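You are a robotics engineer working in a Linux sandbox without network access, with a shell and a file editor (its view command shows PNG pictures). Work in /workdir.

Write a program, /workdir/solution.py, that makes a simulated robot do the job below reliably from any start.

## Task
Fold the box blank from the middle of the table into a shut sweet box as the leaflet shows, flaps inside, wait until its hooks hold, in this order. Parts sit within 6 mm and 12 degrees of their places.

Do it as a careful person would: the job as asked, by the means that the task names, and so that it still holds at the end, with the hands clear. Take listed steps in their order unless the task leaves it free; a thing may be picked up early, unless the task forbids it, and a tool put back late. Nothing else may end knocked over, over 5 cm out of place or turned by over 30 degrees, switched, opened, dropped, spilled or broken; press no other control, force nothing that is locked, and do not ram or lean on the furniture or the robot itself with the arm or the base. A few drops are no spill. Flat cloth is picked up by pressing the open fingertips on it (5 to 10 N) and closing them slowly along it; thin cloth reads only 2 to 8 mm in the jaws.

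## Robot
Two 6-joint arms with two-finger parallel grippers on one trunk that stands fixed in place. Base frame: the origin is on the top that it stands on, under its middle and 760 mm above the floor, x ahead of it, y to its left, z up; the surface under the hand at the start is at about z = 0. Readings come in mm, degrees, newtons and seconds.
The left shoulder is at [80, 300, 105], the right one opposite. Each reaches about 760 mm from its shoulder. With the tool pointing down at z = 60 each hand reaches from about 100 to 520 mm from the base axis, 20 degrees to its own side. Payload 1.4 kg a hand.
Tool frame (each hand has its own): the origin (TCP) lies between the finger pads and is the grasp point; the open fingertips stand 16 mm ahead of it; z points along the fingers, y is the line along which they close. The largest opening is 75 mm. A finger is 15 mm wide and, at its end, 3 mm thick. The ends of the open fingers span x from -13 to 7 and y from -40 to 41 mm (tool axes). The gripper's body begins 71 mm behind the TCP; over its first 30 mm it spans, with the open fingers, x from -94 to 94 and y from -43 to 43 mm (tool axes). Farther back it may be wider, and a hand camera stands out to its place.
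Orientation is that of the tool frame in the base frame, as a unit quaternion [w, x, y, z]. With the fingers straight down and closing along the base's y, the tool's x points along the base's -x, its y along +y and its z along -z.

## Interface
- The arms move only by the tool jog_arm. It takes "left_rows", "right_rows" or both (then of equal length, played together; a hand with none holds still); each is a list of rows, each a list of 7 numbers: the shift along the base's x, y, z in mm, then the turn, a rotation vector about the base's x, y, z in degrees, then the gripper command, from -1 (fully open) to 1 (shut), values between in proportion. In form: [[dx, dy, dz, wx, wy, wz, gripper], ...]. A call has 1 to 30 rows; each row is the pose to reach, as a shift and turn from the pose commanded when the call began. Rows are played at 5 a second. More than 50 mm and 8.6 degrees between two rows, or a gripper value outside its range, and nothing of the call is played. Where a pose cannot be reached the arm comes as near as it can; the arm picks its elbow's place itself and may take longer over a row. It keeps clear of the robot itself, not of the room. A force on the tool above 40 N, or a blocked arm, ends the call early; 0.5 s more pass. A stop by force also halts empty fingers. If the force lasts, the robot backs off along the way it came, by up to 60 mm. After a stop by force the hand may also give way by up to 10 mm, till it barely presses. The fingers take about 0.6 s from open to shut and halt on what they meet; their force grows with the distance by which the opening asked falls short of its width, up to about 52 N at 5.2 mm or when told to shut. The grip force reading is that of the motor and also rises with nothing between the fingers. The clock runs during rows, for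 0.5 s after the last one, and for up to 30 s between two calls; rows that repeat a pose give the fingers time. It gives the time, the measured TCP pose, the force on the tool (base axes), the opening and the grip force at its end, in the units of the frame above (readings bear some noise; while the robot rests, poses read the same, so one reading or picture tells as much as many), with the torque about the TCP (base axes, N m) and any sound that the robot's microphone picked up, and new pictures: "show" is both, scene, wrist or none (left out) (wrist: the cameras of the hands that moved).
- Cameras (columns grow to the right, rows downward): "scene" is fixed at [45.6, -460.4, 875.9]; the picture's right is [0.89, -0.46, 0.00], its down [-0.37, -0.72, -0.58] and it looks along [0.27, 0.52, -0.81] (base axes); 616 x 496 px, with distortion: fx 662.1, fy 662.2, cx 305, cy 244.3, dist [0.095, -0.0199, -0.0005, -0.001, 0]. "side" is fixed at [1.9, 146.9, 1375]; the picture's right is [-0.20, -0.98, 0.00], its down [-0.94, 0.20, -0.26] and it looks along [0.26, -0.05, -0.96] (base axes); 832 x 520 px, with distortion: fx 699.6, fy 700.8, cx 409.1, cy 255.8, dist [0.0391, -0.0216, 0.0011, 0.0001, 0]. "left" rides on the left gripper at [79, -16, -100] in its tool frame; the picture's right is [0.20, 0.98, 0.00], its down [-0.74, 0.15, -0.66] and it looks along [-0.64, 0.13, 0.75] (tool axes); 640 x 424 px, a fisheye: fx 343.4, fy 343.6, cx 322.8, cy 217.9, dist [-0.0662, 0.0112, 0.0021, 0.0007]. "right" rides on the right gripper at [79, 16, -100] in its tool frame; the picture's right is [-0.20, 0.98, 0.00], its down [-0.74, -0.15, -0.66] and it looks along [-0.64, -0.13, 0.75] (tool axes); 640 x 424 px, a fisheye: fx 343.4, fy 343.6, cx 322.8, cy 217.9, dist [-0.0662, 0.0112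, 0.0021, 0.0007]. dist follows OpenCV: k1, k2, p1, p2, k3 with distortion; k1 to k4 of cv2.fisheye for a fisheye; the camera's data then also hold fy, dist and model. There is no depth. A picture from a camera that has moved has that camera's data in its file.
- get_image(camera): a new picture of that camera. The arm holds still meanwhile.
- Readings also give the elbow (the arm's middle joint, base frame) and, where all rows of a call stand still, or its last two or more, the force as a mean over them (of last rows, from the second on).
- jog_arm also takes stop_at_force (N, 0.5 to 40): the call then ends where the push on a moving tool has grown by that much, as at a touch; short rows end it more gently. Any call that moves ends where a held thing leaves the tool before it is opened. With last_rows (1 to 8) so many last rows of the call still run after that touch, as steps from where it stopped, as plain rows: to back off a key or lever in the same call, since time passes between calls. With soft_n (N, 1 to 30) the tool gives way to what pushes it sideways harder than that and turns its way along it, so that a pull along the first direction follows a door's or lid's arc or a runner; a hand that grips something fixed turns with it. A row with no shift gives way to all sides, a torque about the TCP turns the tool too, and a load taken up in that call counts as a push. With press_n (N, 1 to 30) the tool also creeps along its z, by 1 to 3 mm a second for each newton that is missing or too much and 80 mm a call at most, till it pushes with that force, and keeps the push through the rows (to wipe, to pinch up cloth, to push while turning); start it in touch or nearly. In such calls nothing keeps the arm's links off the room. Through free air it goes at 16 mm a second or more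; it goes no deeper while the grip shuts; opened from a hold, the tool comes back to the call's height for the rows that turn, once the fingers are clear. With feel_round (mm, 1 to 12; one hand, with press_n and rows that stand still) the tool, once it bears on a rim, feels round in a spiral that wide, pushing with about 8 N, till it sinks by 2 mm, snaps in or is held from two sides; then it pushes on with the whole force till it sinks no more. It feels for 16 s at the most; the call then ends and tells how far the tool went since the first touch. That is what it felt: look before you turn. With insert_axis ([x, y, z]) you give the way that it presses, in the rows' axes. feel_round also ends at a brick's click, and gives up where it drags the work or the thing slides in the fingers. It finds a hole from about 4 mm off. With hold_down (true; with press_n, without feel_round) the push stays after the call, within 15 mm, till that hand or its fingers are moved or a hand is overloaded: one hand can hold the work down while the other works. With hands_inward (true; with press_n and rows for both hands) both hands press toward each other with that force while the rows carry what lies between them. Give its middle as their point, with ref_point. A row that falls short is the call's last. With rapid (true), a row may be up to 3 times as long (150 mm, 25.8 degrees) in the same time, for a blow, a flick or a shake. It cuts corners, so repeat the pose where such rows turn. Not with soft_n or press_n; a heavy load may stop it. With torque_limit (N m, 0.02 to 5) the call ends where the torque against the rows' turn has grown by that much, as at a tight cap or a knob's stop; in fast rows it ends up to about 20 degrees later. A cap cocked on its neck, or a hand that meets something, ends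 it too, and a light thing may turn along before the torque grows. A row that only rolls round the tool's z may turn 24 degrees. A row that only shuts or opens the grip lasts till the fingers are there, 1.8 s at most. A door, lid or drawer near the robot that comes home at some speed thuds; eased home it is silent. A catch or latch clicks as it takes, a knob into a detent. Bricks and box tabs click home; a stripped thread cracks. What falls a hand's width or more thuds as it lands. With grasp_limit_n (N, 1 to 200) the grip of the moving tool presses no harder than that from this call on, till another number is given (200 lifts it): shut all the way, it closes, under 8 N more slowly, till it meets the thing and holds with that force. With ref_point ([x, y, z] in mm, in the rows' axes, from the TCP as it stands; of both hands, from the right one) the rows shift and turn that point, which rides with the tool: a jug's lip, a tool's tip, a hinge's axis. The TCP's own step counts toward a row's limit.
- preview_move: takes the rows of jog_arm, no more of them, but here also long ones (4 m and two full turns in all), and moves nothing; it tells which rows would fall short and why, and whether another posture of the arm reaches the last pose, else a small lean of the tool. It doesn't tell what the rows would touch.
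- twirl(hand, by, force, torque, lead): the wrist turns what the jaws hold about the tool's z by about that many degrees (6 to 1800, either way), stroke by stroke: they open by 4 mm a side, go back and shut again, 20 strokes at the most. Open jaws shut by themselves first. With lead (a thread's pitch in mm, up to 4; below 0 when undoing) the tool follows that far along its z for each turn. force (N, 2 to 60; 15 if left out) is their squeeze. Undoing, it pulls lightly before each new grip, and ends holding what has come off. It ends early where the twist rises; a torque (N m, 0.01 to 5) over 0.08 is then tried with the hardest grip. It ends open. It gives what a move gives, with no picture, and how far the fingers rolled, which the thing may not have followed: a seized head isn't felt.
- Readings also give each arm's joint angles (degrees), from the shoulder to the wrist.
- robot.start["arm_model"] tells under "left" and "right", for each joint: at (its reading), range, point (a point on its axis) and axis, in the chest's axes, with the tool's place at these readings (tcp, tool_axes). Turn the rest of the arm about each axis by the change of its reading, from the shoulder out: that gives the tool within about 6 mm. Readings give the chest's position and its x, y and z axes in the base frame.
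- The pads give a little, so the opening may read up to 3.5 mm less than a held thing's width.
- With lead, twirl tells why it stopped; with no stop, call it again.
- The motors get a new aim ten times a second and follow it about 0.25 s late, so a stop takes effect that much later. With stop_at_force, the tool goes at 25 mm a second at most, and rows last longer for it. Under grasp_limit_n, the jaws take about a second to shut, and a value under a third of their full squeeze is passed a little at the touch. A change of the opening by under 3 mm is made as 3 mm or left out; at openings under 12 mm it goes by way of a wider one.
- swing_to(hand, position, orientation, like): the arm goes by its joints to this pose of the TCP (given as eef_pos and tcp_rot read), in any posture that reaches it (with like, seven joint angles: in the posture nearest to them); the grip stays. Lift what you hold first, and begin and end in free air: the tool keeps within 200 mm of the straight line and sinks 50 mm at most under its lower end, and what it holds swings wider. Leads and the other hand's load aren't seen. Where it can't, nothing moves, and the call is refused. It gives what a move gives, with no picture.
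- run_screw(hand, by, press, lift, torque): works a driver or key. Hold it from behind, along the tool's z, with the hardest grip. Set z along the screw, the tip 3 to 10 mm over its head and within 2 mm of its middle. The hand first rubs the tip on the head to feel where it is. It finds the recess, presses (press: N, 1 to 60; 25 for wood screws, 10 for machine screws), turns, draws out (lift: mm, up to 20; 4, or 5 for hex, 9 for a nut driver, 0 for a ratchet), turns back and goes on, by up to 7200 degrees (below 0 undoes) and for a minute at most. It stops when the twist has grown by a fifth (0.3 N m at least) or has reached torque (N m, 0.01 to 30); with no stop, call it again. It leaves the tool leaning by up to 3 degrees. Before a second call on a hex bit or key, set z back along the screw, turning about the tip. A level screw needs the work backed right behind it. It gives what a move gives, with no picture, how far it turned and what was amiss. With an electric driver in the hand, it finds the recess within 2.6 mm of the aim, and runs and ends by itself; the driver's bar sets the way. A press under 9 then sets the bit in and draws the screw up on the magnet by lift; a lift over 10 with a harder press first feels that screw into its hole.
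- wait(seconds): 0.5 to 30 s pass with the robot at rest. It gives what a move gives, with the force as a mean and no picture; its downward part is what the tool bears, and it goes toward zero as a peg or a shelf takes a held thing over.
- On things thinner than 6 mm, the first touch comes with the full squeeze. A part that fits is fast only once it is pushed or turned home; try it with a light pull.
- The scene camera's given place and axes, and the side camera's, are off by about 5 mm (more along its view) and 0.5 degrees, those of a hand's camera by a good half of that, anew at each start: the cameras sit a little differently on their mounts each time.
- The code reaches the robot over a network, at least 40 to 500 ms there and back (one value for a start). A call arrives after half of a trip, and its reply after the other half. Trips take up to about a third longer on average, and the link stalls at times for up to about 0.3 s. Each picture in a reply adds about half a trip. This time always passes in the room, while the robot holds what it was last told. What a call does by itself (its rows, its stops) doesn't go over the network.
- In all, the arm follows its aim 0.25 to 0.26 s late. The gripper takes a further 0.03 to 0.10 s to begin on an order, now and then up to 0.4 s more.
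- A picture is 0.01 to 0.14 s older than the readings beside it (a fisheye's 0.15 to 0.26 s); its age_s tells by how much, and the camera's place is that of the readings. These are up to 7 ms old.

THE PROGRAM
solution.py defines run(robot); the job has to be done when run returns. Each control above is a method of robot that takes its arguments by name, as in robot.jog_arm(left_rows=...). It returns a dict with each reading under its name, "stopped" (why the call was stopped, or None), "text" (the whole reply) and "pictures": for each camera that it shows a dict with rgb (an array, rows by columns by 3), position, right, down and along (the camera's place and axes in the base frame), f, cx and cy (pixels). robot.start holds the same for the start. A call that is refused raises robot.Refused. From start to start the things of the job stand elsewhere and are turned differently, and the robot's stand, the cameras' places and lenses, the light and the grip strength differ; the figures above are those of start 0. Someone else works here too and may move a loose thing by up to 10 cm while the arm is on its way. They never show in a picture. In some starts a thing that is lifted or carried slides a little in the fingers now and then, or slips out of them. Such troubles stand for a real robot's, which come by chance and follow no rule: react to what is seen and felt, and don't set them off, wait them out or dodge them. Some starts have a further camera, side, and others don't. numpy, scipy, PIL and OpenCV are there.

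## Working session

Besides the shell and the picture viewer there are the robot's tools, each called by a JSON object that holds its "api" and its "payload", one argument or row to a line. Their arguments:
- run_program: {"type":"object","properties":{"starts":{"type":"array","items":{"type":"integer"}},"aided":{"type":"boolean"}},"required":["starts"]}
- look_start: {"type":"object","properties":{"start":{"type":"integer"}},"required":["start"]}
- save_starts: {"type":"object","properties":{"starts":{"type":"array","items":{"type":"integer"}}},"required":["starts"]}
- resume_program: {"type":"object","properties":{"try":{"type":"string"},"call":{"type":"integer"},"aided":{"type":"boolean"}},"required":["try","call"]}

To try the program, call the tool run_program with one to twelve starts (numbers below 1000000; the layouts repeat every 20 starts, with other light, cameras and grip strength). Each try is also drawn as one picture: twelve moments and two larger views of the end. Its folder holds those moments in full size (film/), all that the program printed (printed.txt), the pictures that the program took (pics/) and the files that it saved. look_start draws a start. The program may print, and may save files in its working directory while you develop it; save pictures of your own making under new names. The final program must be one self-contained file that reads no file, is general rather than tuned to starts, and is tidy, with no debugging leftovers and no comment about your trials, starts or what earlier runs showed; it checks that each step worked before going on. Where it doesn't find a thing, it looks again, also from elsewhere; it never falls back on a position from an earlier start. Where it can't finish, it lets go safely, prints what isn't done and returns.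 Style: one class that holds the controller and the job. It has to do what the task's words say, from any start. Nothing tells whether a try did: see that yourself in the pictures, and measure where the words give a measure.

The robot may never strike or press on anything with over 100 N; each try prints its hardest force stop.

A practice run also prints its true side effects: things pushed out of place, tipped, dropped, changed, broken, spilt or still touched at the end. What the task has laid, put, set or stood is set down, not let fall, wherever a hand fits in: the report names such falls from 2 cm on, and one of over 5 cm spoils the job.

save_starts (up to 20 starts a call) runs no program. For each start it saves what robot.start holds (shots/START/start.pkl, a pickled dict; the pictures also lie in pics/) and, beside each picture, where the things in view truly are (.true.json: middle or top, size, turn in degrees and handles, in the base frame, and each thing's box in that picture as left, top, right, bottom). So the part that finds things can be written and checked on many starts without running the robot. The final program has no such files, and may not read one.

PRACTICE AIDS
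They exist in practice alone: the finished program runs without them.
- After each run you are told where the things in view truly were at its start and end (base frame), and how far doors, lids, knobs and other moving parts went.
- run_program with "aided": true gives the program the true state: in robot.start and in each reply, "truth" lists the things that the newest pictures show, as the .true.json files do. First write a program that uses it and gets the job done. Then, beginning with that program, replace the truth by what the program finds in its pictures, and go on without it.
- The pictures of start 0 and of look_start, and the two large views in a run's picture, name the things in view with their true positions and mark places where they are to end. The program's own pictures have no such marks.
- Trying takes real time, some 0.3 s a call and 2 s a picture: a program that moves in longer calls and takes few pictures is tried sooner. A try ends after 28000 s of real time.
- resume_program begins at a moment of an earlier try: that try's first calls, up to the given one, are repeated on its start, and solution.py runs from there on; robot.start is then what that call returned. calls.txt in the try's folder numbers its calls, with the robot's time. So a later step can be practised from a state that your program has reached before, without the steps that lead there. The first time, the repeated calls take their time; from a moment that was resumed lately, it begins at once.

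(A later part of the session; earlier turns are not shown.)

```bash
cd /workdir; ls dev dev/tmp tmp runs 2>/dev/null; cat dev/kin.py dev/ctl.py dev/geo.py
```

```text
dev:
__pycache__
ctl.py
geo.py
kin.py
model0.py
mont.py
track.py

runs:
002_start0
003_start0
004_start0
005_start2
006_start0
007_start0
008_start0
008_start7

tmp:
blank.png
blank2.png
cal1.py
cal2.py
leaf.png
m.png
m2.png
prof.py
rect.py
scenes0.png
scenes1.png
tri.py
import numpy as np
from scipy.spatial.transform import Rotation as Rot
def R_of(q): return Rot.from_quat([q[1],q[2],q[3],q[0]]).as_matrix()
def rv(v): return Rot.from_rotvec(np.radians(v)).as_matrix()
def rvec(R): return Rot.from_matrix(R).as_rotvec(degrees=True)
def Rx(a): return rv([a,0,0])
def Ry(a): return rv([0,a,0])
def Rz(a): return rv([0,0,a])
DOWN=np.diag([-1.,1,-1])
def unit(v):
    v=np.array(v,float); return v/np.linalg.norm(v)
def frame(z,y):
    z=unit(z); y=np.array(y,float); y=unit(y-z*(y@z)); return np.column_stack([np.cross(y,z),y,z])
def axrot(a,t):
    x,y,z=a; K=np.array([[0,-z,y],[z,0,-x],[-y,x,0]])
    return np.eye(3)+np.sin(t)*K+(1-np.cos(t))*K@K
class Arm:
    J=[0,1,3,4,5,6]
    def __init__(s,start,h):
        m=start['arm_model'][h]; c=np.array(start['chest position'])
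        s.at=np.array(m['at'])[s.J]; s.rng=np.array(m['range'])[s.J]
        s.pt=np.array(m['point'])[s.J]+c
        s.ax=np.array([unit(m['axis'][j]) for j in s.J])
        s.tcp=np.array(m['tcp'])+c
        U,_,V=np.linalg.svd(np.array(m['tool_axes']).T); s.R0=U@V
    def fk(s,q,full=False):
        R=np.eye(3); t=np.zeros(3); P=[];A=[]
        for i in range(6):
            P.append(R@s.pt[i]+t); A.append(R@s.ax[i])
            Ri=axrot(s.ax[i],np.radians(q[i]-s.at[i]))
            t=R@(s.pt[i]-Ri@s.pt[i])+t; R=R@Ri
        p=R@s.tcp+t
        if full: return p,R@s.R0,np.array(P),np.array(A)
        return p,R@s.R0
    def ik(s,p,R,q0=None,it=40,clip=True):
        q=np.array(s.at if q0 is None else q0,float)
        for _ in range(it):
            pp,RR,P,A=s.fk(q,True)
            e=np.r_[p-pp,150*np.radians(rvec(R@RR.T))]
            if np.abs(e).max()<0.02: break
            Jm=np.vstack([np.cross(A,pp-P).T,150*A.T])
            d=np.degrees(np.linalg.solve(Jm.T@Jm+25*np.eye(6),Jm.T@e))
            d*=min(1,25/np.abs(d).max())
            q=q+d
            if clip: q=np.clip(q,s.rng[:,0],s.rng[:,1])
        return q,np.linalg.norm(e)
    def margin(s,q): return np.minimum(q-s.rng[:,0],s.rng[:,1]-q)
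import numpy as np, json, pickle
from kin import *
H=('left','right')
class Ctl:
    def __init__(s,robot,cmd=None):
        s.r=robot; s.last=robot.start
        st=robot.start if 'arm_model' in robot.start else pickle.load(open('/workdir/shots/0/start.pkl','rb'))
        s.arm={h:Arm(st,h) for h in H}
        s.p={h:np.array(s.last[h+'_eef_pos']) for h in H}
        s.R={h:R_of(s.last[h+'_tcp_rot']) for h in H}
        s.g={h:-1.0 if s.last[h+'_width']>70 else 1-2*s.last[h+'_width']/75 for h in H}
        s.n=0; s.log=[]
    def go(s,speed=30,turn=7,hold=1,show='none',note='',**kw):
        """kw: left=[(p,R,g),...] way points"""
        paths={h:kw.pop(h) for h in H if h in kw}
        paths={h:([w] if isinstance(w,tuple) else w) for h,w in paths.items()}
        cur={h:(s.p[h],s.R[h],s.g[h]) for h in paths}
        seq={h:[] for h in paths}
        for k in range(max(len(w) for w in paths.values())):
            tg={}
            n=1
            for h,w in paths.items():
                x=list(w[min(k,len(w)-1)])+[None]*2
                tg[h]=(cur[h][0] if x[0] is None else np.array(x[0],float),cur[h][1] if x[1] is None else x[1],cur[h][2] if x[2] is None else x[2])
                n=max(n,int(np.ceil(np.linalg.norm(tg[h][0]-cur[h][0])/speed)),int(np.ceil(np.linalg.norm(rvec(tg[h][1]@cur[h][1].T))/turn)))
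            for h in paths:
                d=rvec(tg[h][1]@cur[h][1].T)
                for i in range(1,n+1):
                    f=i/n
                    seq[h].append((cur[h][0]+f*(tg[h][0]-cur[h][0]),rv(d*f)@cur[h][1],cur[h][2]+f*(tg[h][2]-cur[h][2])))
                cur[h]=tg[h]
        for h in paths:
            seq[h]+=[seq[h][-1]]*hold
            q=np.array(s.last[h+'_joint angles'])[Arm.J]
            for p,R,g in seq[h]:
                q,e=s.arm[h].ik(p,R,q)
                if e>1 or s.arm[h].margin(q).min()<1.0:
                    raise RuntimeError(f'unreachable {note} {h} {p.round()} {q.round()} {e}')
        N=len(next(iter(seq.values())))
        for a in range(0,N,30):
            args={}
            for h in paths:
                args[h+'_rows']=[[*map(float,p-s.p[h]),*map(float,rvec(R@s.R[h].T)),float(np.clip(g,-1,1))] for p,R,g in seq[h][a:a+30]]
            r=s.r.jog_arm(**args,show=show if a+30>=N else 'none',**kw)
            for h in paths: s.p[h],s.R[h],s.g[h]=seq[h][min(a+29,N-1)]
            s.got(r,note,paths)
        return r
    def got(s,r,note='',hands=H):
        s.last=r; s.n+=1
        t=f"#{s.n} t={r['t']} {note}"
        for h in hands:
            t+=f" | {h[0]} cmd {s.p[h].round(1)} err {(np.array(r[h+'_eef_pos'])-s.p[h]).round(1)} {rvec(R_of(r[h+'_tcp_rot'])@s.R[h].T).round(1)} F {r[h+'_force']} w {r[h+'_width']}"
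        print(t)
        if r['stopped']: print('   STOPPED',r['stopped'])
        for l in r['text'].split('\n'):
            if not (l.startswith(('t:','left_','right_','chest')) or 'joints allow' in l): print('    >',l[:300])
        s.log.append({k:v for k,v in r.items() if k!='pictures'}|{'note':note,'cmd':{h:(s.p[h],s.R[h],s.g[h]) for h in H},'pics':{c:{a:b for a,b in p.items() if a!='rgb'} for c,p in (r.get('pictures') or {}).items()}})
        pickle.dump(s.log,open('log.pkl','wb'))
        if 'truth' in r: s.truth(r)
    def truth(s,r):
        out=[]
        for x in r['truth']:
            c=x['centre']
            if c[1]<290 and c[0]<520 and c[1]>-300:
                out.append(f"{x['name']} {x['now']}" if 'now' in x else f"{x['name']} {c} {x['yaw']} t{x['tilt']}")
        if out: print('    T:','; '.join(out))
class BoxF:
    def __init__(s,r):
        b=min((x for x in r['truth'] if x['name']=='box blank'),key=lambda x:x['centre'][1])
        s.o=np.array([b['centre'][0],b['centre'][1],0.]); s.R=Rz(b['yaw']+90)
    def P(s,u,v,w): return s.o+s.R@np.array([u,v,w],float)
    def D(s,u,v,w): return s.R@np.array([u,v,w],float)
    def tip(s,p,z=(0,0,-1),y=(0,1,0),g=None):
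        R=frame(s.D(*z),s.D(*y)); return (s.P(*p)-16*R[:,2],R,g)
import numpy as np, cv2, json, pickle, glob, os
from kin import *
def proj(cam,X):
    """X in camera axes (right, down, along) -> pixels"""
    k=cam['dist']; x,y,z=X[...,0],X[...,1],X[...,2]
    if cam['model']=='fisheye':
        r=np.hypot(x,y)+1e-9; t=np.arctan2(r,z); t2=t*t
        s=t*(1+t2*(k[0]+t2*(k[1]+t2*(k[2]+t2*k[3]))))/r
        a,b=x*s,y*s
    else:
        z=np.maximum(z,1); a,b=x/z,y/z; r2=np.minimum(a*a+b*b,1.0)
        s=1+r2*(k[0]+r2*(k[1]+r2*k[4]))
        a,b=a*s+2*k[2]*a*b+k[3]*(r2+2*a*a),b*s+k[2]*(r2+2*b*b)+2*k[3]*a*b
    return np.stack([cam['f']*a+cam['cx'],cam['fy']*b+cam['cy']],-1)
def unproj(cam,px):
    px=np.asarray(px,float); a=(px[...,0]-cam['cx'])/cam['f']; b=(px[...,1]-cam['cy'])/cam['fy']; k=cam['dist']
    d=np.hypot(a,b)+1e-9; t=d.copy()
    if cam['model']=='fisheye':
        for _ in range(12):
            t2=t*t; t=d/(1+t2*(k[0]+t2*(k[1]+t2*(k[2]+t2*k[3]))))
        return np.stack([a/d*np.sin(t),b/d*np.sin(t),np.cos(t)],-1)
    for _ in range(12):
        t2=t*t; t=d/(1+t2*(k[0]+t2*k[1]))
    v=np.stack([a/d*t,b/d*t,np.ones_like(a)],-1); return v/np.linalg.norm(v,axis=-1,keepdims=True)
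def T_of(R,p):
    T=np.eye(4); T[:3,:3]=R; T[:3,3]=p; return T
def inv(T): return T_of(T[:3,:3].T,-T[:3,:3].T@T[:3,3])
def ap(T,X): return X@T[:3,:3].T+T[:3,3]
def camT(cam):
    U,_,V=np.linalg.svd(np.column_stack([cam['right'],cam['down'],cam['along']])); return T_of(U@V,cam['position'])
def load(f):
    c=json.load(open(f[:-4]+'.json')); c['rgb']=cv2.imread(f)[...,::-1].copy(); return c
```

```bash
cd /workdir; cat dev/track.py; cat solution.py; cat dev/mont.py
```

```text
from geo import *
from scipy.ndimage import map_coordinates
def _hook():
    ear=[(113+11*np.cos(a),87+11*np.sin(a)) for a in np.radians(np.linspace(-45,130,7))]
    return [(90.3,55.3),(130.5,57),(130.5,63.5),(117.5,76),*ear,(103,93.5),(90.3,104)]
def _m(P,su,sv): return [(su*u,sv*v) for u,v in P]
END=[(89,-53),(138,-53),(138,53),(89,53)]
SIDE=[(87,106),(124,114.5),(124,201.5),(87,209.5)]
CORN=[(85.5,211),(125.5,218),(125.5,238),(85.5,240)]
PAN={'floor':(None,None,None,[(-89,-54),(89,-54),(89,54),(-89,54)]),
 'front':('floor',(0,-54),(0,-1),[(-90.3,-54),(-90.3,-104),(90.3,-104),(90.3,-54)]),
 'back':('floor',(0,54),(0,1),[(-90.3,54),(-90.3,104.3),(90.3,104.3),(90.3,54)]),
 'lid':('back',(0,104.3),(0,1),[(-87,104.3),(-87,210.3),(87,210.3),(87,104.3)]),
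 'tuck':('lid',(0,210.3),(0,1),[(-85.5,210.3),(-85.5,240),(85.5,240),(85.5,210.3)])}
for e,s in (('F',1),('N',-1)):
    PAN['end'+e]=('floor',(89*s,0),(s,0),_m(END,s,1))
    PAN['hookF'+e]=('front',(90.3*s,0),(s,0),_m(_hook(),s,-1))
    PAN['hookB'+e]=('back',(90.3*s,0),(s,0),_m(_hook(),s,1))
    PAN['side'+e]=('lid',(87*s,0),(s,0),_m(SIDE,s,1))
    PAN['corn'+e]=('tuck',(85.5*s,0),(s,0),_m(CORN,s,1))
NAMES=list(PAN); IDX={n:i for i,n in enumerate(NAMES)}; NP=len(NAMES)
PARENT=[IDX.get(PAN[n][0],-1) for n in NAMES]
ANC=np.zeros((NP,NP),bool)
for i in range(1,NP): ANC[i]=ANC[PARENT[i]]; ANC[i,i]=True
HP=np.array([[0,0,0]]+[[*PAN[n][1],0] for n in NAMES[1:]],float)
HA=np.array([[0,0,1]]+[[PAN[n][2][1],-PAN[n][2][0],0] for n in NAMES[1:]],float)
POLY=[np.array(PAN[n][3],float) for n in NAMES]
TRUE={'front wall':'front','back wall':'back','far end wall':'endF','near end wall':'endN','far front hook tab':'hookFF','near front hook tab':'hookFN','far back hook tab':'hookBF','near back hook tab':'hookBN','lid':'lid','tuck flap':'tuck','far lid side flap':'sideF','near lid side flap':'sideN','far lid corner tab':'cornF','near lid corner tab':'cornN'}
def angles(**k):
    a=np.zeros(NP)
    for n,v in k.items(): a[IDX[n]]=v
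    return a
A0=angles(front=51.5,back=-1.4,endF=23.9,endN=37.8,hookFF=10,hookFN=20,hookBF=24,hookBN=61.9,lid=1,tuck=34,sideF=33.9,sideN=31.9,cornF=16,cornN=41.9)
def frames(B,A):
    T=[B]
    for i in range(1,NP):
        R=axrot(HA[i],np.radians(A[i])); T.append(T[PARENT[i]]@T_of(R,HP[i]-R@HP[i]))
    return np.array(T)
def inside(P,x,y):
    a=P; b=np.roll(P,-1,0); x=x[...,None]; y=y[...,None]
    return (((a[:,1]>y)!=(b[:,1]>y))&(x<a[:,0]+(y-a[:,1])*(b[:,0]-a[:,0])/(b[:,1]-a[:,1]+1e-9))).sum(-1)%2==1
RIM,CREASE,SLIT=0,1,2
def _samples(step=4.):
    rows=[]
    def add(i,a,b,kind,inward):
        a,b=np.array(a,float),np.array(b,float); L=np.linalg.norm(b-a); n=max(1,int(round(L/step))); t=(b-a)/L
        for f in (np.arange(n)+.5)/n: rows.append([i,kind,*(a+f*(b-a)),0,*t,0,*(inward*np.array([-t[1],t[0]])),0])
    for i,P in enumerate(POLY):
        Q=np.roll(P,-1,0); sg=np.sign((P[:,0]*Q[:,1]-P[:,1]*Q[:,0]).sum())
        for k,(a,b) in enumerate(zip(P,Q)):
            on=lambda j:abs(np.cross(np.r_[a,0]-HP[j],HA[j])[2])<.1 and abs(np.cross(np.r_[b,0]-HP[j],HA[j])[2])<.1
            if any(on(j) for j in range(1,NP) if PARENT[j]==i): continue
            add(i,a,b,CREASE if i and on(i) else RIM,sg)
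    for e,s in (('F',1),('N',-1)):
        for t in (1,-1): add(IDX['end'+e],(110*s,27*t),(128*s,41.7*t),SLIT,1)
    r=np.array(rows); return r[:,0].astype(int),r[:,1].astype(int),r[:,2:5],r[:,5:8],r[:,8:11]
SP,SK,SX,ST,SN=_samples()
def first_hit(T,D):
    """T: panel frames in camera axes, D: rays; distance (in units of D) to each panel, inf if missed"""
    out=np.full((NP,len(D)),np.inf)
    for i in range(NP):
        R,p=T[i,:3,:3],T[i,:3,3]; o=-p@R; d=D@R
        t=-o[2]/np.where(abs(d[:,2])<1e-9,1e-9,d[:,2]); x=o[0]+t*d[:,0]; y=o[1]+t*d[:,1]; P=POLY[i]
        k=np.flatnonzero((t>0)&(x>P[:,0].min())&(x<P[:,0].max())&(y>P[:,1].min())&(y<P[:,1].max()))
        if len(k): k=k[inside(P,x[k],y[k])]; out[i,k]=t[k]
    return out
MOUNT={h:T_of(np.column_stack([[s*.2025,.9793,0],[-.7395,s*.153,-.6555],[-.642,s*.1327,.755]]),[78.6,-s*16.5,-100.4]) for h,s in (('left',1),('right',-1))}
for h in MOUNT:
    U,_,V=np.linalg.svd(MOUNT[h][:3,:3]); MOUNT[h][:3,:3]=U@V
def hand_hulls(w):
    out=[]
    for s in (1,-1):
        sec=lambda d,wd,th:[[x,s*(w/2+y),16-d] for x,y in ((7,0),(7,th),(7-wd,0),(7-wd,th*.6))]
        out+=[np.array(sec(0,10,1.7)+sec(27,34,6.5)),np.array(sec(27,34,6.5)+sec(50,61,16)),np.array(sec(50,61,16)+sec(67,98,23)+sec(88,101,23))]
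    out.append(np.array([[x,y,z] for x in (-94,10) for y in (-45,45) for z in (-60,-100)],float))
    return out
def draw_hulls(cam,T,hulls,mask,grow):
    for P in hulls:
        f=np.linspace(0,1,5)[:,None,None,None]; Q=ap(T,(f*P[:,None]+(1-f)*P[None]).reshape(-1,3))
        Q=Q[Q[:,2]>0.05*np.linalg.norm(Q,axis=1)]
        if len(Q)>2:
            hull=cv2.convexHull(proj(cam,Q).round().astype(np.int32)); cv2.fillConvexPoly(mask,hull,0); cv2.polylines(mask,[hull],True,0,2*grow+1)
class View:
    def __init__(s,cam,hulls=()):
        s.cam=cam; rgb=cam['rgb'].astype(np.float32); h,w=rgb.shape[:2]
        L=np.log(cv2.GaussianBlur(rgb,(0,0),1.1)+10)
        s.lum=np.log(cv2.GaussianBlur(rgb.mean(2),(0,0),0.9)+10)
        y=L[...,1]-L[...,2]; r=L[...,0]-L[...,1]
        s.yel=y; s.red=r
        s.free=np.ones((h,w),np.uint8)
        if cam['model']=='fisheye':
            yy,xx=np.mgrid[:h,:w]; s.free[np.hypot(xx-cam['cx'],yy-cam['cy'])>335]=0
        s.free[:3]=s.free[-3:]=0; s.free[:,:3]=s.free[:,-3:]=0
        for T,H,g in hulls: draw_hulls(cam,T,H,s.free,g)
        s.tone(0.28)
    def tone(s,y0):
        s.card=np.clip((s.yel-0.5*np.maximum(s.red-0.45,0)-(y0-0.27))/0.24,0,1)
def at(img,px,order=1): return cv2.remap(img,px[...,0].astype(np.float32),px[...,1].astype(np.float32),cv2.INTER_LINEAR if order else cv2.INTER_NEAREST)
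def measure(v,T,reach):
    """edge offsets along the normals for box frames T (camera axes)"""
    R=T[SP,:3,:3]; X=np.einsum('nij,nj->ni',R,SX)+T[SP,:3,3]
    tg=np.einsum('nij,nj->ni',R,ST); inw=np.einsum('nij,nj->ni',R,SN)
    p=proj(v.cam,X); dt=proj(v.cam,X+tg)-p; sc=np.linalg.norm(dt,axis=1); dt/=sc[:,None]+1e-9
    n=np.stack([-dt[:,1],dt[:,0]],1); w=((proj(v.cam,X+inw)-p)*n).sum(1); n*=-np.where(w<0,-1,1)[:,None]
    ok=(X[:,2]>0.3*np.linalg.norm(X,axis=1))&(at(v.free,p[:,None],0)[:,0]>0)&(sc>0.25)
    k=np.flatnonzero(ok)
    if len(k)==0: return None
    hit=first_hit(T,X[k]); dist=np.linalg.norm(X[k],axis=1)
    k=k[hit.min(0)>1-2.5/dist]
    if len(k)==0: return None
    X,p,n,dt,sc=X[k],p[k],n[k],dt[k],sc[k]
    side=[np.isfinite(first_hit(T,unproj(v.cam,p+n*o)).min(0)) for o in (-3.,2.5,min(reach,6.)+1)]
    sil=side[0]&~side[1]&~side[2]&(SK[k]!=SLIT); sil2=~side[0]&side[1]&side[2]&(SK[k]==CREASE)
    inner=side[0]&side[1]
    o=np.arange(-reach-3,reach+3.5,1.)
    G=p[:,None,None]+n[:,None,None]*o[None,:,None,None]+(dt*np.clip(sc*1.4,1,3.5)[:,None])[:,None,None]*np.array([-1,-.5,0,.5,1])[None,None,:,None]
    G2=G.reshape(len(k),-1,2); pro=lambda im:at(im,G2).reshape(len(k),len(o),5).mean(2)
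    c,l,fr=pro(v.card),pro(v.lum),at(v.free,G[:,:,2],0)>0
    sh=lambda a,d:a[:,3+d:a.shape[1]-3+d]
    step=lambda a:(sh(a,-1)+sh(a,-2)-sh(a,1)-sh(a,2))/2
    ridge=sh(l,0)-(sh(l,-2)+sh(l,2)+sh(l,-3)+sh(l,3))/4
    sharp=np.abs(sh(l,-1)-sh(l,1))
    oncard=np.minimum(sh(c,-3),sh(c,3))>0.25
    S=np.zeros_like(ridge)
    S[sil]=(np.maximum(step(c),0)*(0.75+0.25*np.minimum(sharp/0.25,1)))[sil]/0.2
    S[sil2]=np.maximum(-step(c),0)[sil2]/0.2
    m=inner&(SK[k]==CREASE); S[m]=(np.maximum(2.2*ridge-0.5*sharp,0.8*sharp)*oncard)[m]/0.03
    m=inner&(SK[k]==RIM); S[m]=(np.maximum(1.5*ridge-0.5*sharp,sharp)*oncard)[m]/0.04
    m=inner&(SK[k]==SLIT); S[m]=(-ridge*oncard)[m]/0.03
    S*=sh(fr,0)&sh(fr,-3)&sh(fr,3); oo=o[3:-3]
    pk=np.zeros_like(S,bool); pk[:,1:-1]=(S[:,1:-1]>=S[:,:-2])&(S[:,1:-1]>S[:,2:])
    j=(np.minimum(S,2.5+0.1*S)*pk*np.exp(-.5*(oo/(0.7*reach))**2)).argmax(1); i=np.arange(len(k)); j=np.clip(j,1,len(oo)-2)
    a,b,cc=S[i,j-1],S[i,j],S[i,j+1]
    d=oo[j]+np.clip(0.5*(a-cc)/np.minimum(a-2*b+cc,-1e-6),-.5,.5)
    good=pk[i,j]&(b>1)
    wt=np.where(sil|sil2,1.,0.7 if reach<=6 else 0.25)*good*np.minimum(sc,1)
    return dict(k=k,X=X,p=p,n=n,d=d,w=wt,sil=sil|sil2,used=sil|sil2|inner,sc=sc)
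def jac(cam,T,m):
    """d(normal offset)/d(box rot (deg, camera axes, about floor middle), box shift, angles)"""
    X=m['X']; e=np.eye(3)*0.01
    g=np.stack([((proj(cam,X+e[i])-m['p'])*m['n']).sum(1)/0.01 for i in range(3)],1)
    ax=np.einsum('nij,nj->ni',T[:,:3,:3],HA); hp=np.einsum('nij,nj->ni',T[:,:3,:3],HP)+T[:,:3,3]
    Ja=np.radians(np.einsum('nj,nkj->nk',g,np.cross(ax[None],X[:,None]-hp[None])))*ANC[SP[m['k']]]
    return np.radians(np.cross(X-T[0,:3,3],g)),g,Ja
def overlay(v,T,m=None,k=1):
    im=cv2.resize(v.cam['rgb'][...,::-1],None,fx=k,fy=k,interpolation=cv2.INTER_CUBIC); m=m or measure(v,T,4)
    im[cv2.resize(cv2.morphologyEx(v.free,cv2.MORPH_GRADIENT,np.ones((2,2))),None,fx=k,fy=k,interpolation=0)>0]=(255,128,0)
    if m:
      for p,d,w,u in zip(m['p'],m['d'],m['w'],m['used']):
        cv2.circle(im,tuple(((p+.5)*k).astype(int)),1,(0,255,0) if w>0 and abs(d)<1.5 else (0,0,255) if u else (255,255,0),-1)
    return im
def fit_cam(v,C,B,A,sig_r=4.,sig_t=8.,sig_a=None,sched=(36,28,20,14,10,7,5,4,4),pivot=(0,0,130.)):
    """camera pose C (and angles) against a known box frame B"""
    A_=A.copy(); A=A.copy(); sig_a=np.full(NP,1e-3) if sig_a is None else np.maximum(sig_a,1e-3)
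    M=inv(C)@B; acc=np.zeros(6); pv=np.array(pivot)
    for reach in sched:
        T=frames(M,A); m=measure(v,T,reach)
        if m is None: return C,A,0,0,None
        _,g,Ja=jac(v.cam,T,m); J=np.hstack([np.radians(np.cross(m['X']-pv,g)),g,Ja])
        P=1/np.r_[[sig_r]*3,[sig_t]*3,sig_a]**2; x0=np.r_[acc,A-A_]; x=np.zeros(len(P)); s=max(reach/4,1.0)
        for it in range(6):
            r=m['d']-J@x; w=m['w']/(1+(r/(s*(2.5 if it==0 else 1)))**2)**2/(2*s)**2
            Hs=J.T@(J*w[:,None])+np.diag(P); x=np.linalg.solve(Hs,J.T@(w*m['d'])-P*x0)
        R=rv(x[:3]); M=T_of(R,pv-R@pv+x[3:6])@M; acc+=x[:6]; A+=x[6:]
    m=measure(v,frames(M,A),4)
    if m is None: return C,A,0,0,None
    good=(m['w']>0)&(abs(m['d'])<1.5)
    return B@inv(M),A,good.sum(),good[m['sil']].mean() if m['sil'].any() else 0,np.sqrt(np.diag(np.linalg.inv(Hs)))
import sys; sys.path.insert(0,'/workdir/dev')
from ctl import *
def run(robot):
    c=Ctl(robot); B=BoxF(robot.start); c.truth=lambda r:None
    import io,contextlib
    with contextlib.redirect_stdout(open('full.txt','w')):
        c.go(left=([330,110,130],Rz(-80)@Ry(-20)@DOWN,-1),right=([330,-130,100],DOWN,-1))
        for R,g in ((DOWN,-1),(DOWN,1),(Rz(90)@DOWN,1),(Rz(90)@DOWN,-1)):
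            c.go(right=([330,-60,100],R,g),hold=4); c.got(robot.get_image(camera='left')|{k:v for k,v in c.last.items() if k!='pictures'})
        c.go(left=([330,250,130],DOWN,1),right=([330,-250,130],DOWN,1))
        rng=np.random.default_rng(1)
        for h in H:
            n=0
            while n<22:
                base=c.arm[h].pt[0]
                tip=B.P(rng.uniform(-130,110),rng.uniform(-100,190),rng.uniform(62,120))
                az=np.degrees(np.arctan2(*(tip-base)[1::-1]))
                R=Rz(az)@Ry(-rng.uniform(-15,40))@Rx(rng.uniform(-35,35))@DOWN@Rz(rng.uniform(-100,100))
                cam=tip+R@[79,0,-116]; d=R@unit([-0.45,0,0.9]); hit=B.R.T@(cam-d*cam[2]/d[2]-B.o)
                if d[2]>-0.6 or abs(hit[0])>90 or not -50<hit[1]<170 or cam[2]<100: continue
                if abs(hit[0])<40: continue
                try: c.go(**{h:(tip-16*R[:,2],R,1)},show='wrist',hold=2); n+=1
                except RuntimeError: pass
            c.go(**{h:([330,250 if h=='left' else -250,130],DOWN,1)})
import sys,cv2,numpy as np,glob,os
# usage: mont.py out cols scale files...
out,cols,sc=sys.argv[1],int(sys.argv[2]),float(sys.argv[3])
fs=sys.argv[4:]
ims=[]
for f in fs:
    im=cv2.imread(f); im=cv2.resize(im,None,fx=sc,fy=sc,interpolation=cv2.INTER_CUBIC if sc>1 else cv2.INTER_AREA)
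    cv2.putText(im,os.path.basename(f)[:-4],(5,18),0,0.55,(0,255,0),2); ims.append(im)
h=max(i.shape[0] for i in ims); w=max(i.shape[1] for i in ims)
ims=[cv2.copyMakeBorder(i,0,h-i.shape[0],0,w-i.shape[1],0) for i in ims]
while len(ims)%cols: ims.append(np.zeros((h,w,3),np.uint8))
cv2.imwrite(out,np.vstack([np.hstack(ims[j:j+cols]) for j in range(0,len(ims),cols)]))
```

View /workdir/tmp/leaf.png

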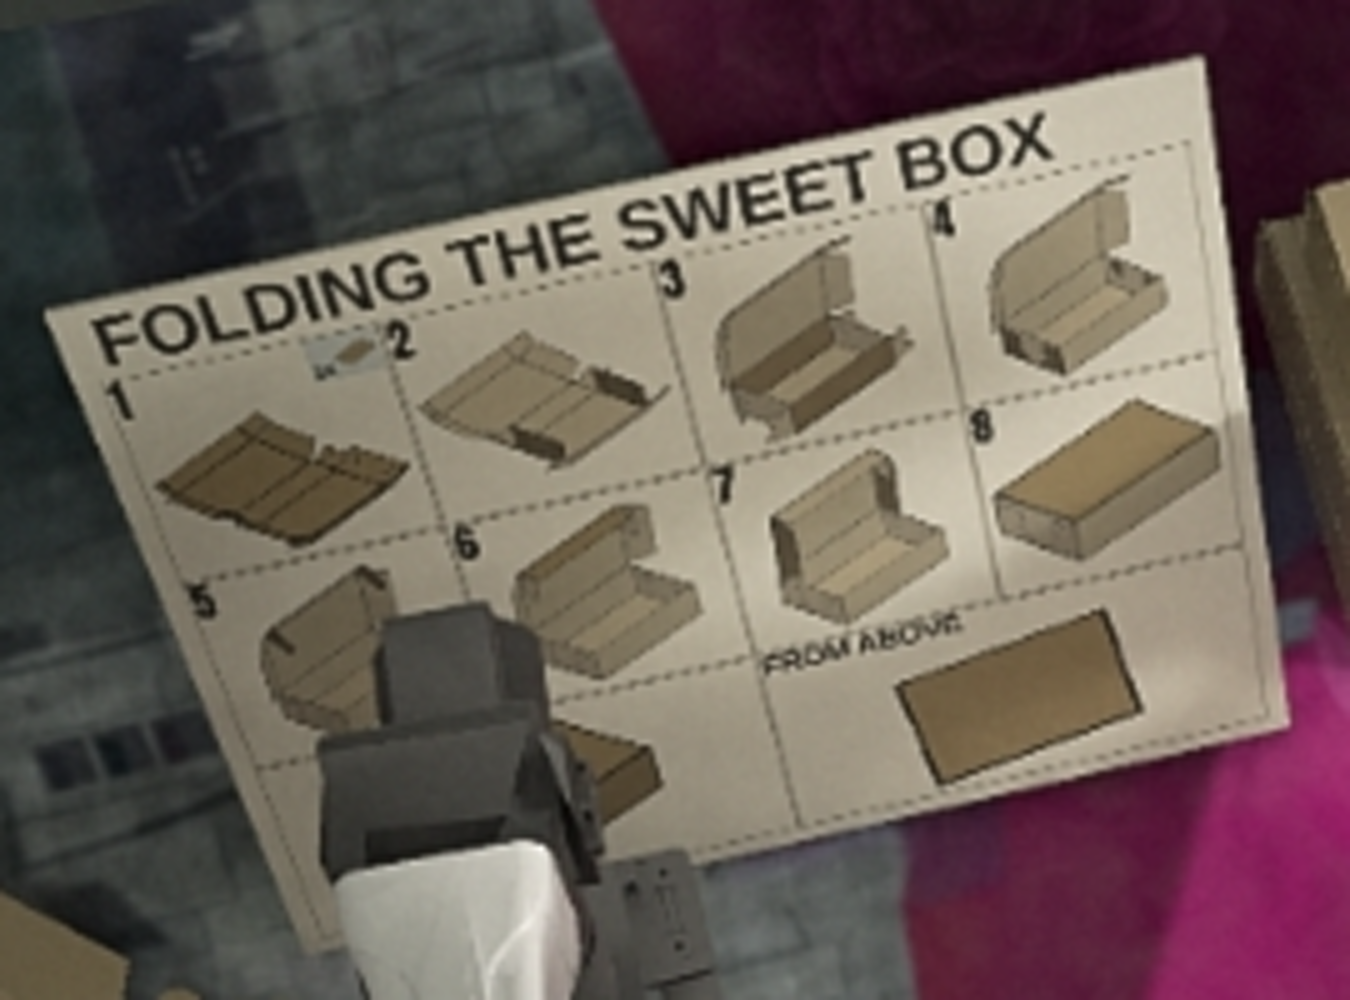

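View /workdir/start0/pics/000_scene.png

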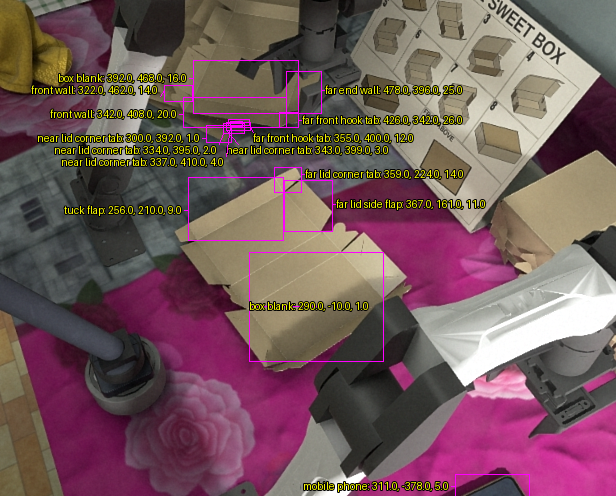

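```bash
cd /workdir; cat tmp/cal2.py; ls runs/007_start0 runs/007_start0/pics; cat shots/0/pics/000_scene.true.json | head -c 5000
```

```text
import sys; sys.path.insert(0,'dev')
from track import *
np.set_printoptions(suppress=True,linewidth=200)
for d,st in (('runs/008_start0',0),('runs/008_start7',7)):
  data=pickle.load(open(d+'/cal.pkl','rb')); S=pickle.load(open(f'shots/{st}/start.pkl','rb'))
  for h in ('left','right'):
    arm=Arm(S,h); D=[x for x in data if x['h']==h and x['qual']>0.7]
    print(d,h,len(D),'fk-read',np.abs([arm.fk(x['q'])[0]-x['Tt'][:3,3] for x in D]).max(0).round(2),np.abs([rvec(arm.fk(x['q'])[1]@x['Tt'][:3,:3].T) for x in D]).max().round(2))
    def rows(x,terms):
        p,R,P,A=arm.fk(x['q'],True); tip=p+16*R[:,2]
        tw=lambda a,pt:np.r_[a*2.5,np.radians(np.cross(a,tip-pt))]
        cols=[tw(A[j],P[j]) for j in range(6)]; pri=[3]*6
        C=x['C0']; cols+=[np.r_[0,0,0,C[:3,i]] for i in range(3)]; pri+=[3,3,6]
        cols+=[tw(C[:3,i],C[:3,3]) for i in range(3)]; pri+=[.4]*3
        coms=[(P[0]+P[1])/2,(P[1]+P[2])/2,(P[2]+P[3])/2,(P[3]+P[4])/2,P[5],P[5]+R[:,2]*55]; ms=[.1,1.4,1.0,.45,.4,.7]
        tau=np.array([sum(ms[k]*9.81*np.cross(coms[k]-P[j],[0,0,-1])@A[j]/1000 for k in range(j,6)) for j in range(6)])
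        if 'g' in terms: cols+=[cols[j]*tau[j] for j in range(1,5)]; pri+=[.5,.5,2,2]
        if 's' in terms: cols+=[cols[j]*np.tanh(tau[j]/0.05) for j in range(1,6)]; pri+=[.5]*5
        if 'b' in terms: cols+=[np.r_[0,0,0,e] for e in np.eye(3)]+[tw(e,P[0]) for e in np.eye(3)[:2]]; pri+=[3]*3+[1]*2
        if 'k' in terms: cols+=[cols[j]*(x['q'][j]-arm.at[j])/57 for j in range(6)]; pri+=[1]*6
        if 'l' in terms: cols+=[np.r_[0,0,0,unit(P[2]-P[1])],np.r_[0,0,0,unit(P[3]-P[2])]]; pri+=[2,2]
        if 't' in terms: cols+=[tw(R[:,i],tip) for i in range(2)]; pri+=[3,3]
        E=x['C']@inv(x['C0']); y=np.r_[rvec(E[:3,:3])*2.5,ap(E,tip)-tip]
        return np.array(cols).T,y,np.array(pri)
    for terms in ('','g','t','b','gt','gb','gs','gk','gbt','gsbklt'):
        Z=[rows(x,terms) for x in D]; pri=Z[0][2]
        def solve(Z):
            J=np.vstack([z[0] for z in Z]); y=np.concatenate([z[1] for z in Z]); return np.linalg.solve(J.T@J+np.diag(1/pri**2),J.T@y)
        r=np.array([Z[i][1]-Z[i][0]@solve(Z[:i]+Z[i+1:]) for i in range(len(Z))])
        print('  ',terms.ljust(7),'loo rot',(r[:,:3]/2.5).std(0).round(2),'pos',r[:,3:].std(0).round(2),solve(Z).round(1) if terms in('g','gbt') else '')
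runs/007_start0:
calls.txt
film
film.png
log.pkl
pics
printed.txt
solution.py

runs/007_start0/pics:
000_left.json
000_left.png
000_right.json
000_right.png
000_scene.json
000_scene.png
000_side.json
000_side.png
{"time_s": 0.0, "things": [{"name": "box blank", "centre": [290.0, -10.0, 1.0], "size": [108.0, 178.0, 1.0], "yaw": -81.0, "tilt": 0, "foot_top_z": [0.0, 2.0], "box": [249, 252, 383, 361]}, {"name": "far front hook tab", "centre": [426.0, 342.0, 26.0], "handles": [[437.0, 331.0, 32.0]], "moves": "turns", "axis": [-0.63, -0.75, 0.21], "pivot": [411.0, 349.0, 20.0], "now": 20.0, "shut_open": [90.0, 0.0], "box": [279, 112, 298, 127]}, {"name": "far lid corner tab", "centre": [359.0, 224.0, 14.0], "handles": [[374.0, 223.0, 17.0]], "moves": "turns", "axis": [0.13, -0.82, -0.56], "pivot": [341.0, 223.0, 9.0], "now": 16.0, "shut_open": [90.0, 0.0], "box": [274, 167, 301, 192]}, {"name": "far front hook tab", "centre": [355.0, 400.0, 12.0], "handles": [[363.0, 386.0, 12.0]], "moves": "turns", "axis": [-0.77, -0.64, -0.02], "pivot": [341.0, 412.0, 12.0], "now": -0.0, "shut_open": [90.0, 0.0], "box": [228, 119, 249, 125]}, {"name": "far end wall", "centre": [478.0, 396.0, 25.0], "handles": [[491.0, 385.0, 32.0]], "moves": "turns", "axis": [-0.64, -0.77, -0.02], "pivot": [460.0, 411.0, 16.0], "now": 22.0, "shut_open": [90.0, 0.0], "box": [286, 71, 321, 113]}, {"name": "front wall", "centre": [342.0, 408.0, 20.0], "handles": [[330.0, 394.0, 24.0]], "moves": "turns", "axis": [-0.77, 0.64, 0.0], "pivot": [358.0, 426.0, 15.0], "now": 13.0, "shut_open": [90.0, 0.0], "box": [183, 97, 286, 127]}, {"name": "near lid corner tab", "centre": [343.0, 399.0, 3.0], "handles": [[353.0, 387.0, 3.0]], "moves": "turns", "axis": [-0.8, -0.6, 0.0], "pivot": [333.0, 414.0, 3.0], "now": 0.0, "shut_open":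 [90.0, 0.0], "box": [226, 122, 250, 130]}, {"name": "near lid corner tab", "centre": [334.0, 395.0, 2.0], "handles": [[344.0, 384.0, 2.0]], "moves": "turns", "axis": [-0.79, -0.62, 0.0], "pivot": [323.0, 410.0, 2.0], "now": 0.0, "shut_open": [90.0, 0.0], "box": [223, 123, 244, 133]}, {"name": "near lid corner tab", "centre": [337.0, 410.0, 4.0], "handles": [[347.0, 398.0, 4.0]], "moves": "turns", "axis": [-0.82, -0.57, 0.0], "pivot": [327.0, 426.0, 4.0], "now": 0.0, "shut_open": [90.0, 0.0], "box": [230, 121, 242, 126]}, {"name": "mobile phone", "centre": [311.0, -378.0, 5.0], "size": [76.0, 9.0, 164.0], "yaw": -93.0, "tilt": 90, "foot_top_z": [0.0, 9.0], "box": [455, 474, 529, 500]}, {"name": "far lid side flap", "centre": [367.0, 161.0, 11.0], "handles": [[378.0, 163.0, 18.0]], "moves": "turns", "axis": [0.15, -0.99, 0.0], "pivot": [352.0, 159.0, 1.0], "now": 33.9, "shut_open": [90.0, 0.0], "box": [284, 180, 332, 231]}, {"name": "near lid corner tab", "centre": [300.0, 392.0, 1.0], "handles": [[309.0, 379.0, 1.0]], "moves": "turns", "axis": [-0.88, -0.48, 0.0], "pivot": [292.0, 409.0, 1.0], "now": 0.0, "shut_open": [90.0, 0.0], "box": [206, 125, 231, 142]}, {"name": "tuck flap", "centre": [256.0, 210.0, 9.0], "handles": [[255.0, 217.0, 14.0]], "moves": "turns", "axis": [0.99, 0.15, 0.0], "pivot": [258.0, 198.0, 1.0], "now": 34.0, "shut_open": [90.0, 0.0], "box": [188, 177, 283, 240]}, {"name": "box blank", "centre": [392.0, 468.0, 16.0], "size": [108.0, 178.0, 1.0], "yaw": -130.0, "tilt": 1, "foot_top_z": [14.0, 17.0], "box": [193, 60, 298, 113]}, {"name": "near lid side flap", "centre": [603.0, -261.0, 139.0], "handles": [[602.0, -262.0, 126.0]], "moves": "turns", "axis": [0.02, -1.0, 0.07], "pivot": [603.0, -259.0, 157.0], "now": 88.7, "shut_open": [90.0, 0.0]}, {"name":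 "front wall", "centre": [322.0, 462.0, 14.0], "handles": [[309.0, 449.0, 14.0]], "moves": "turns", "axis": [-0.72, 0.69, 0.0], "pivot": [339.0, 480.0, 14.0], "now": -0.0, "shut_open": [90.0, 0.0], "box": [164, 85, 192, 101]}]}
```

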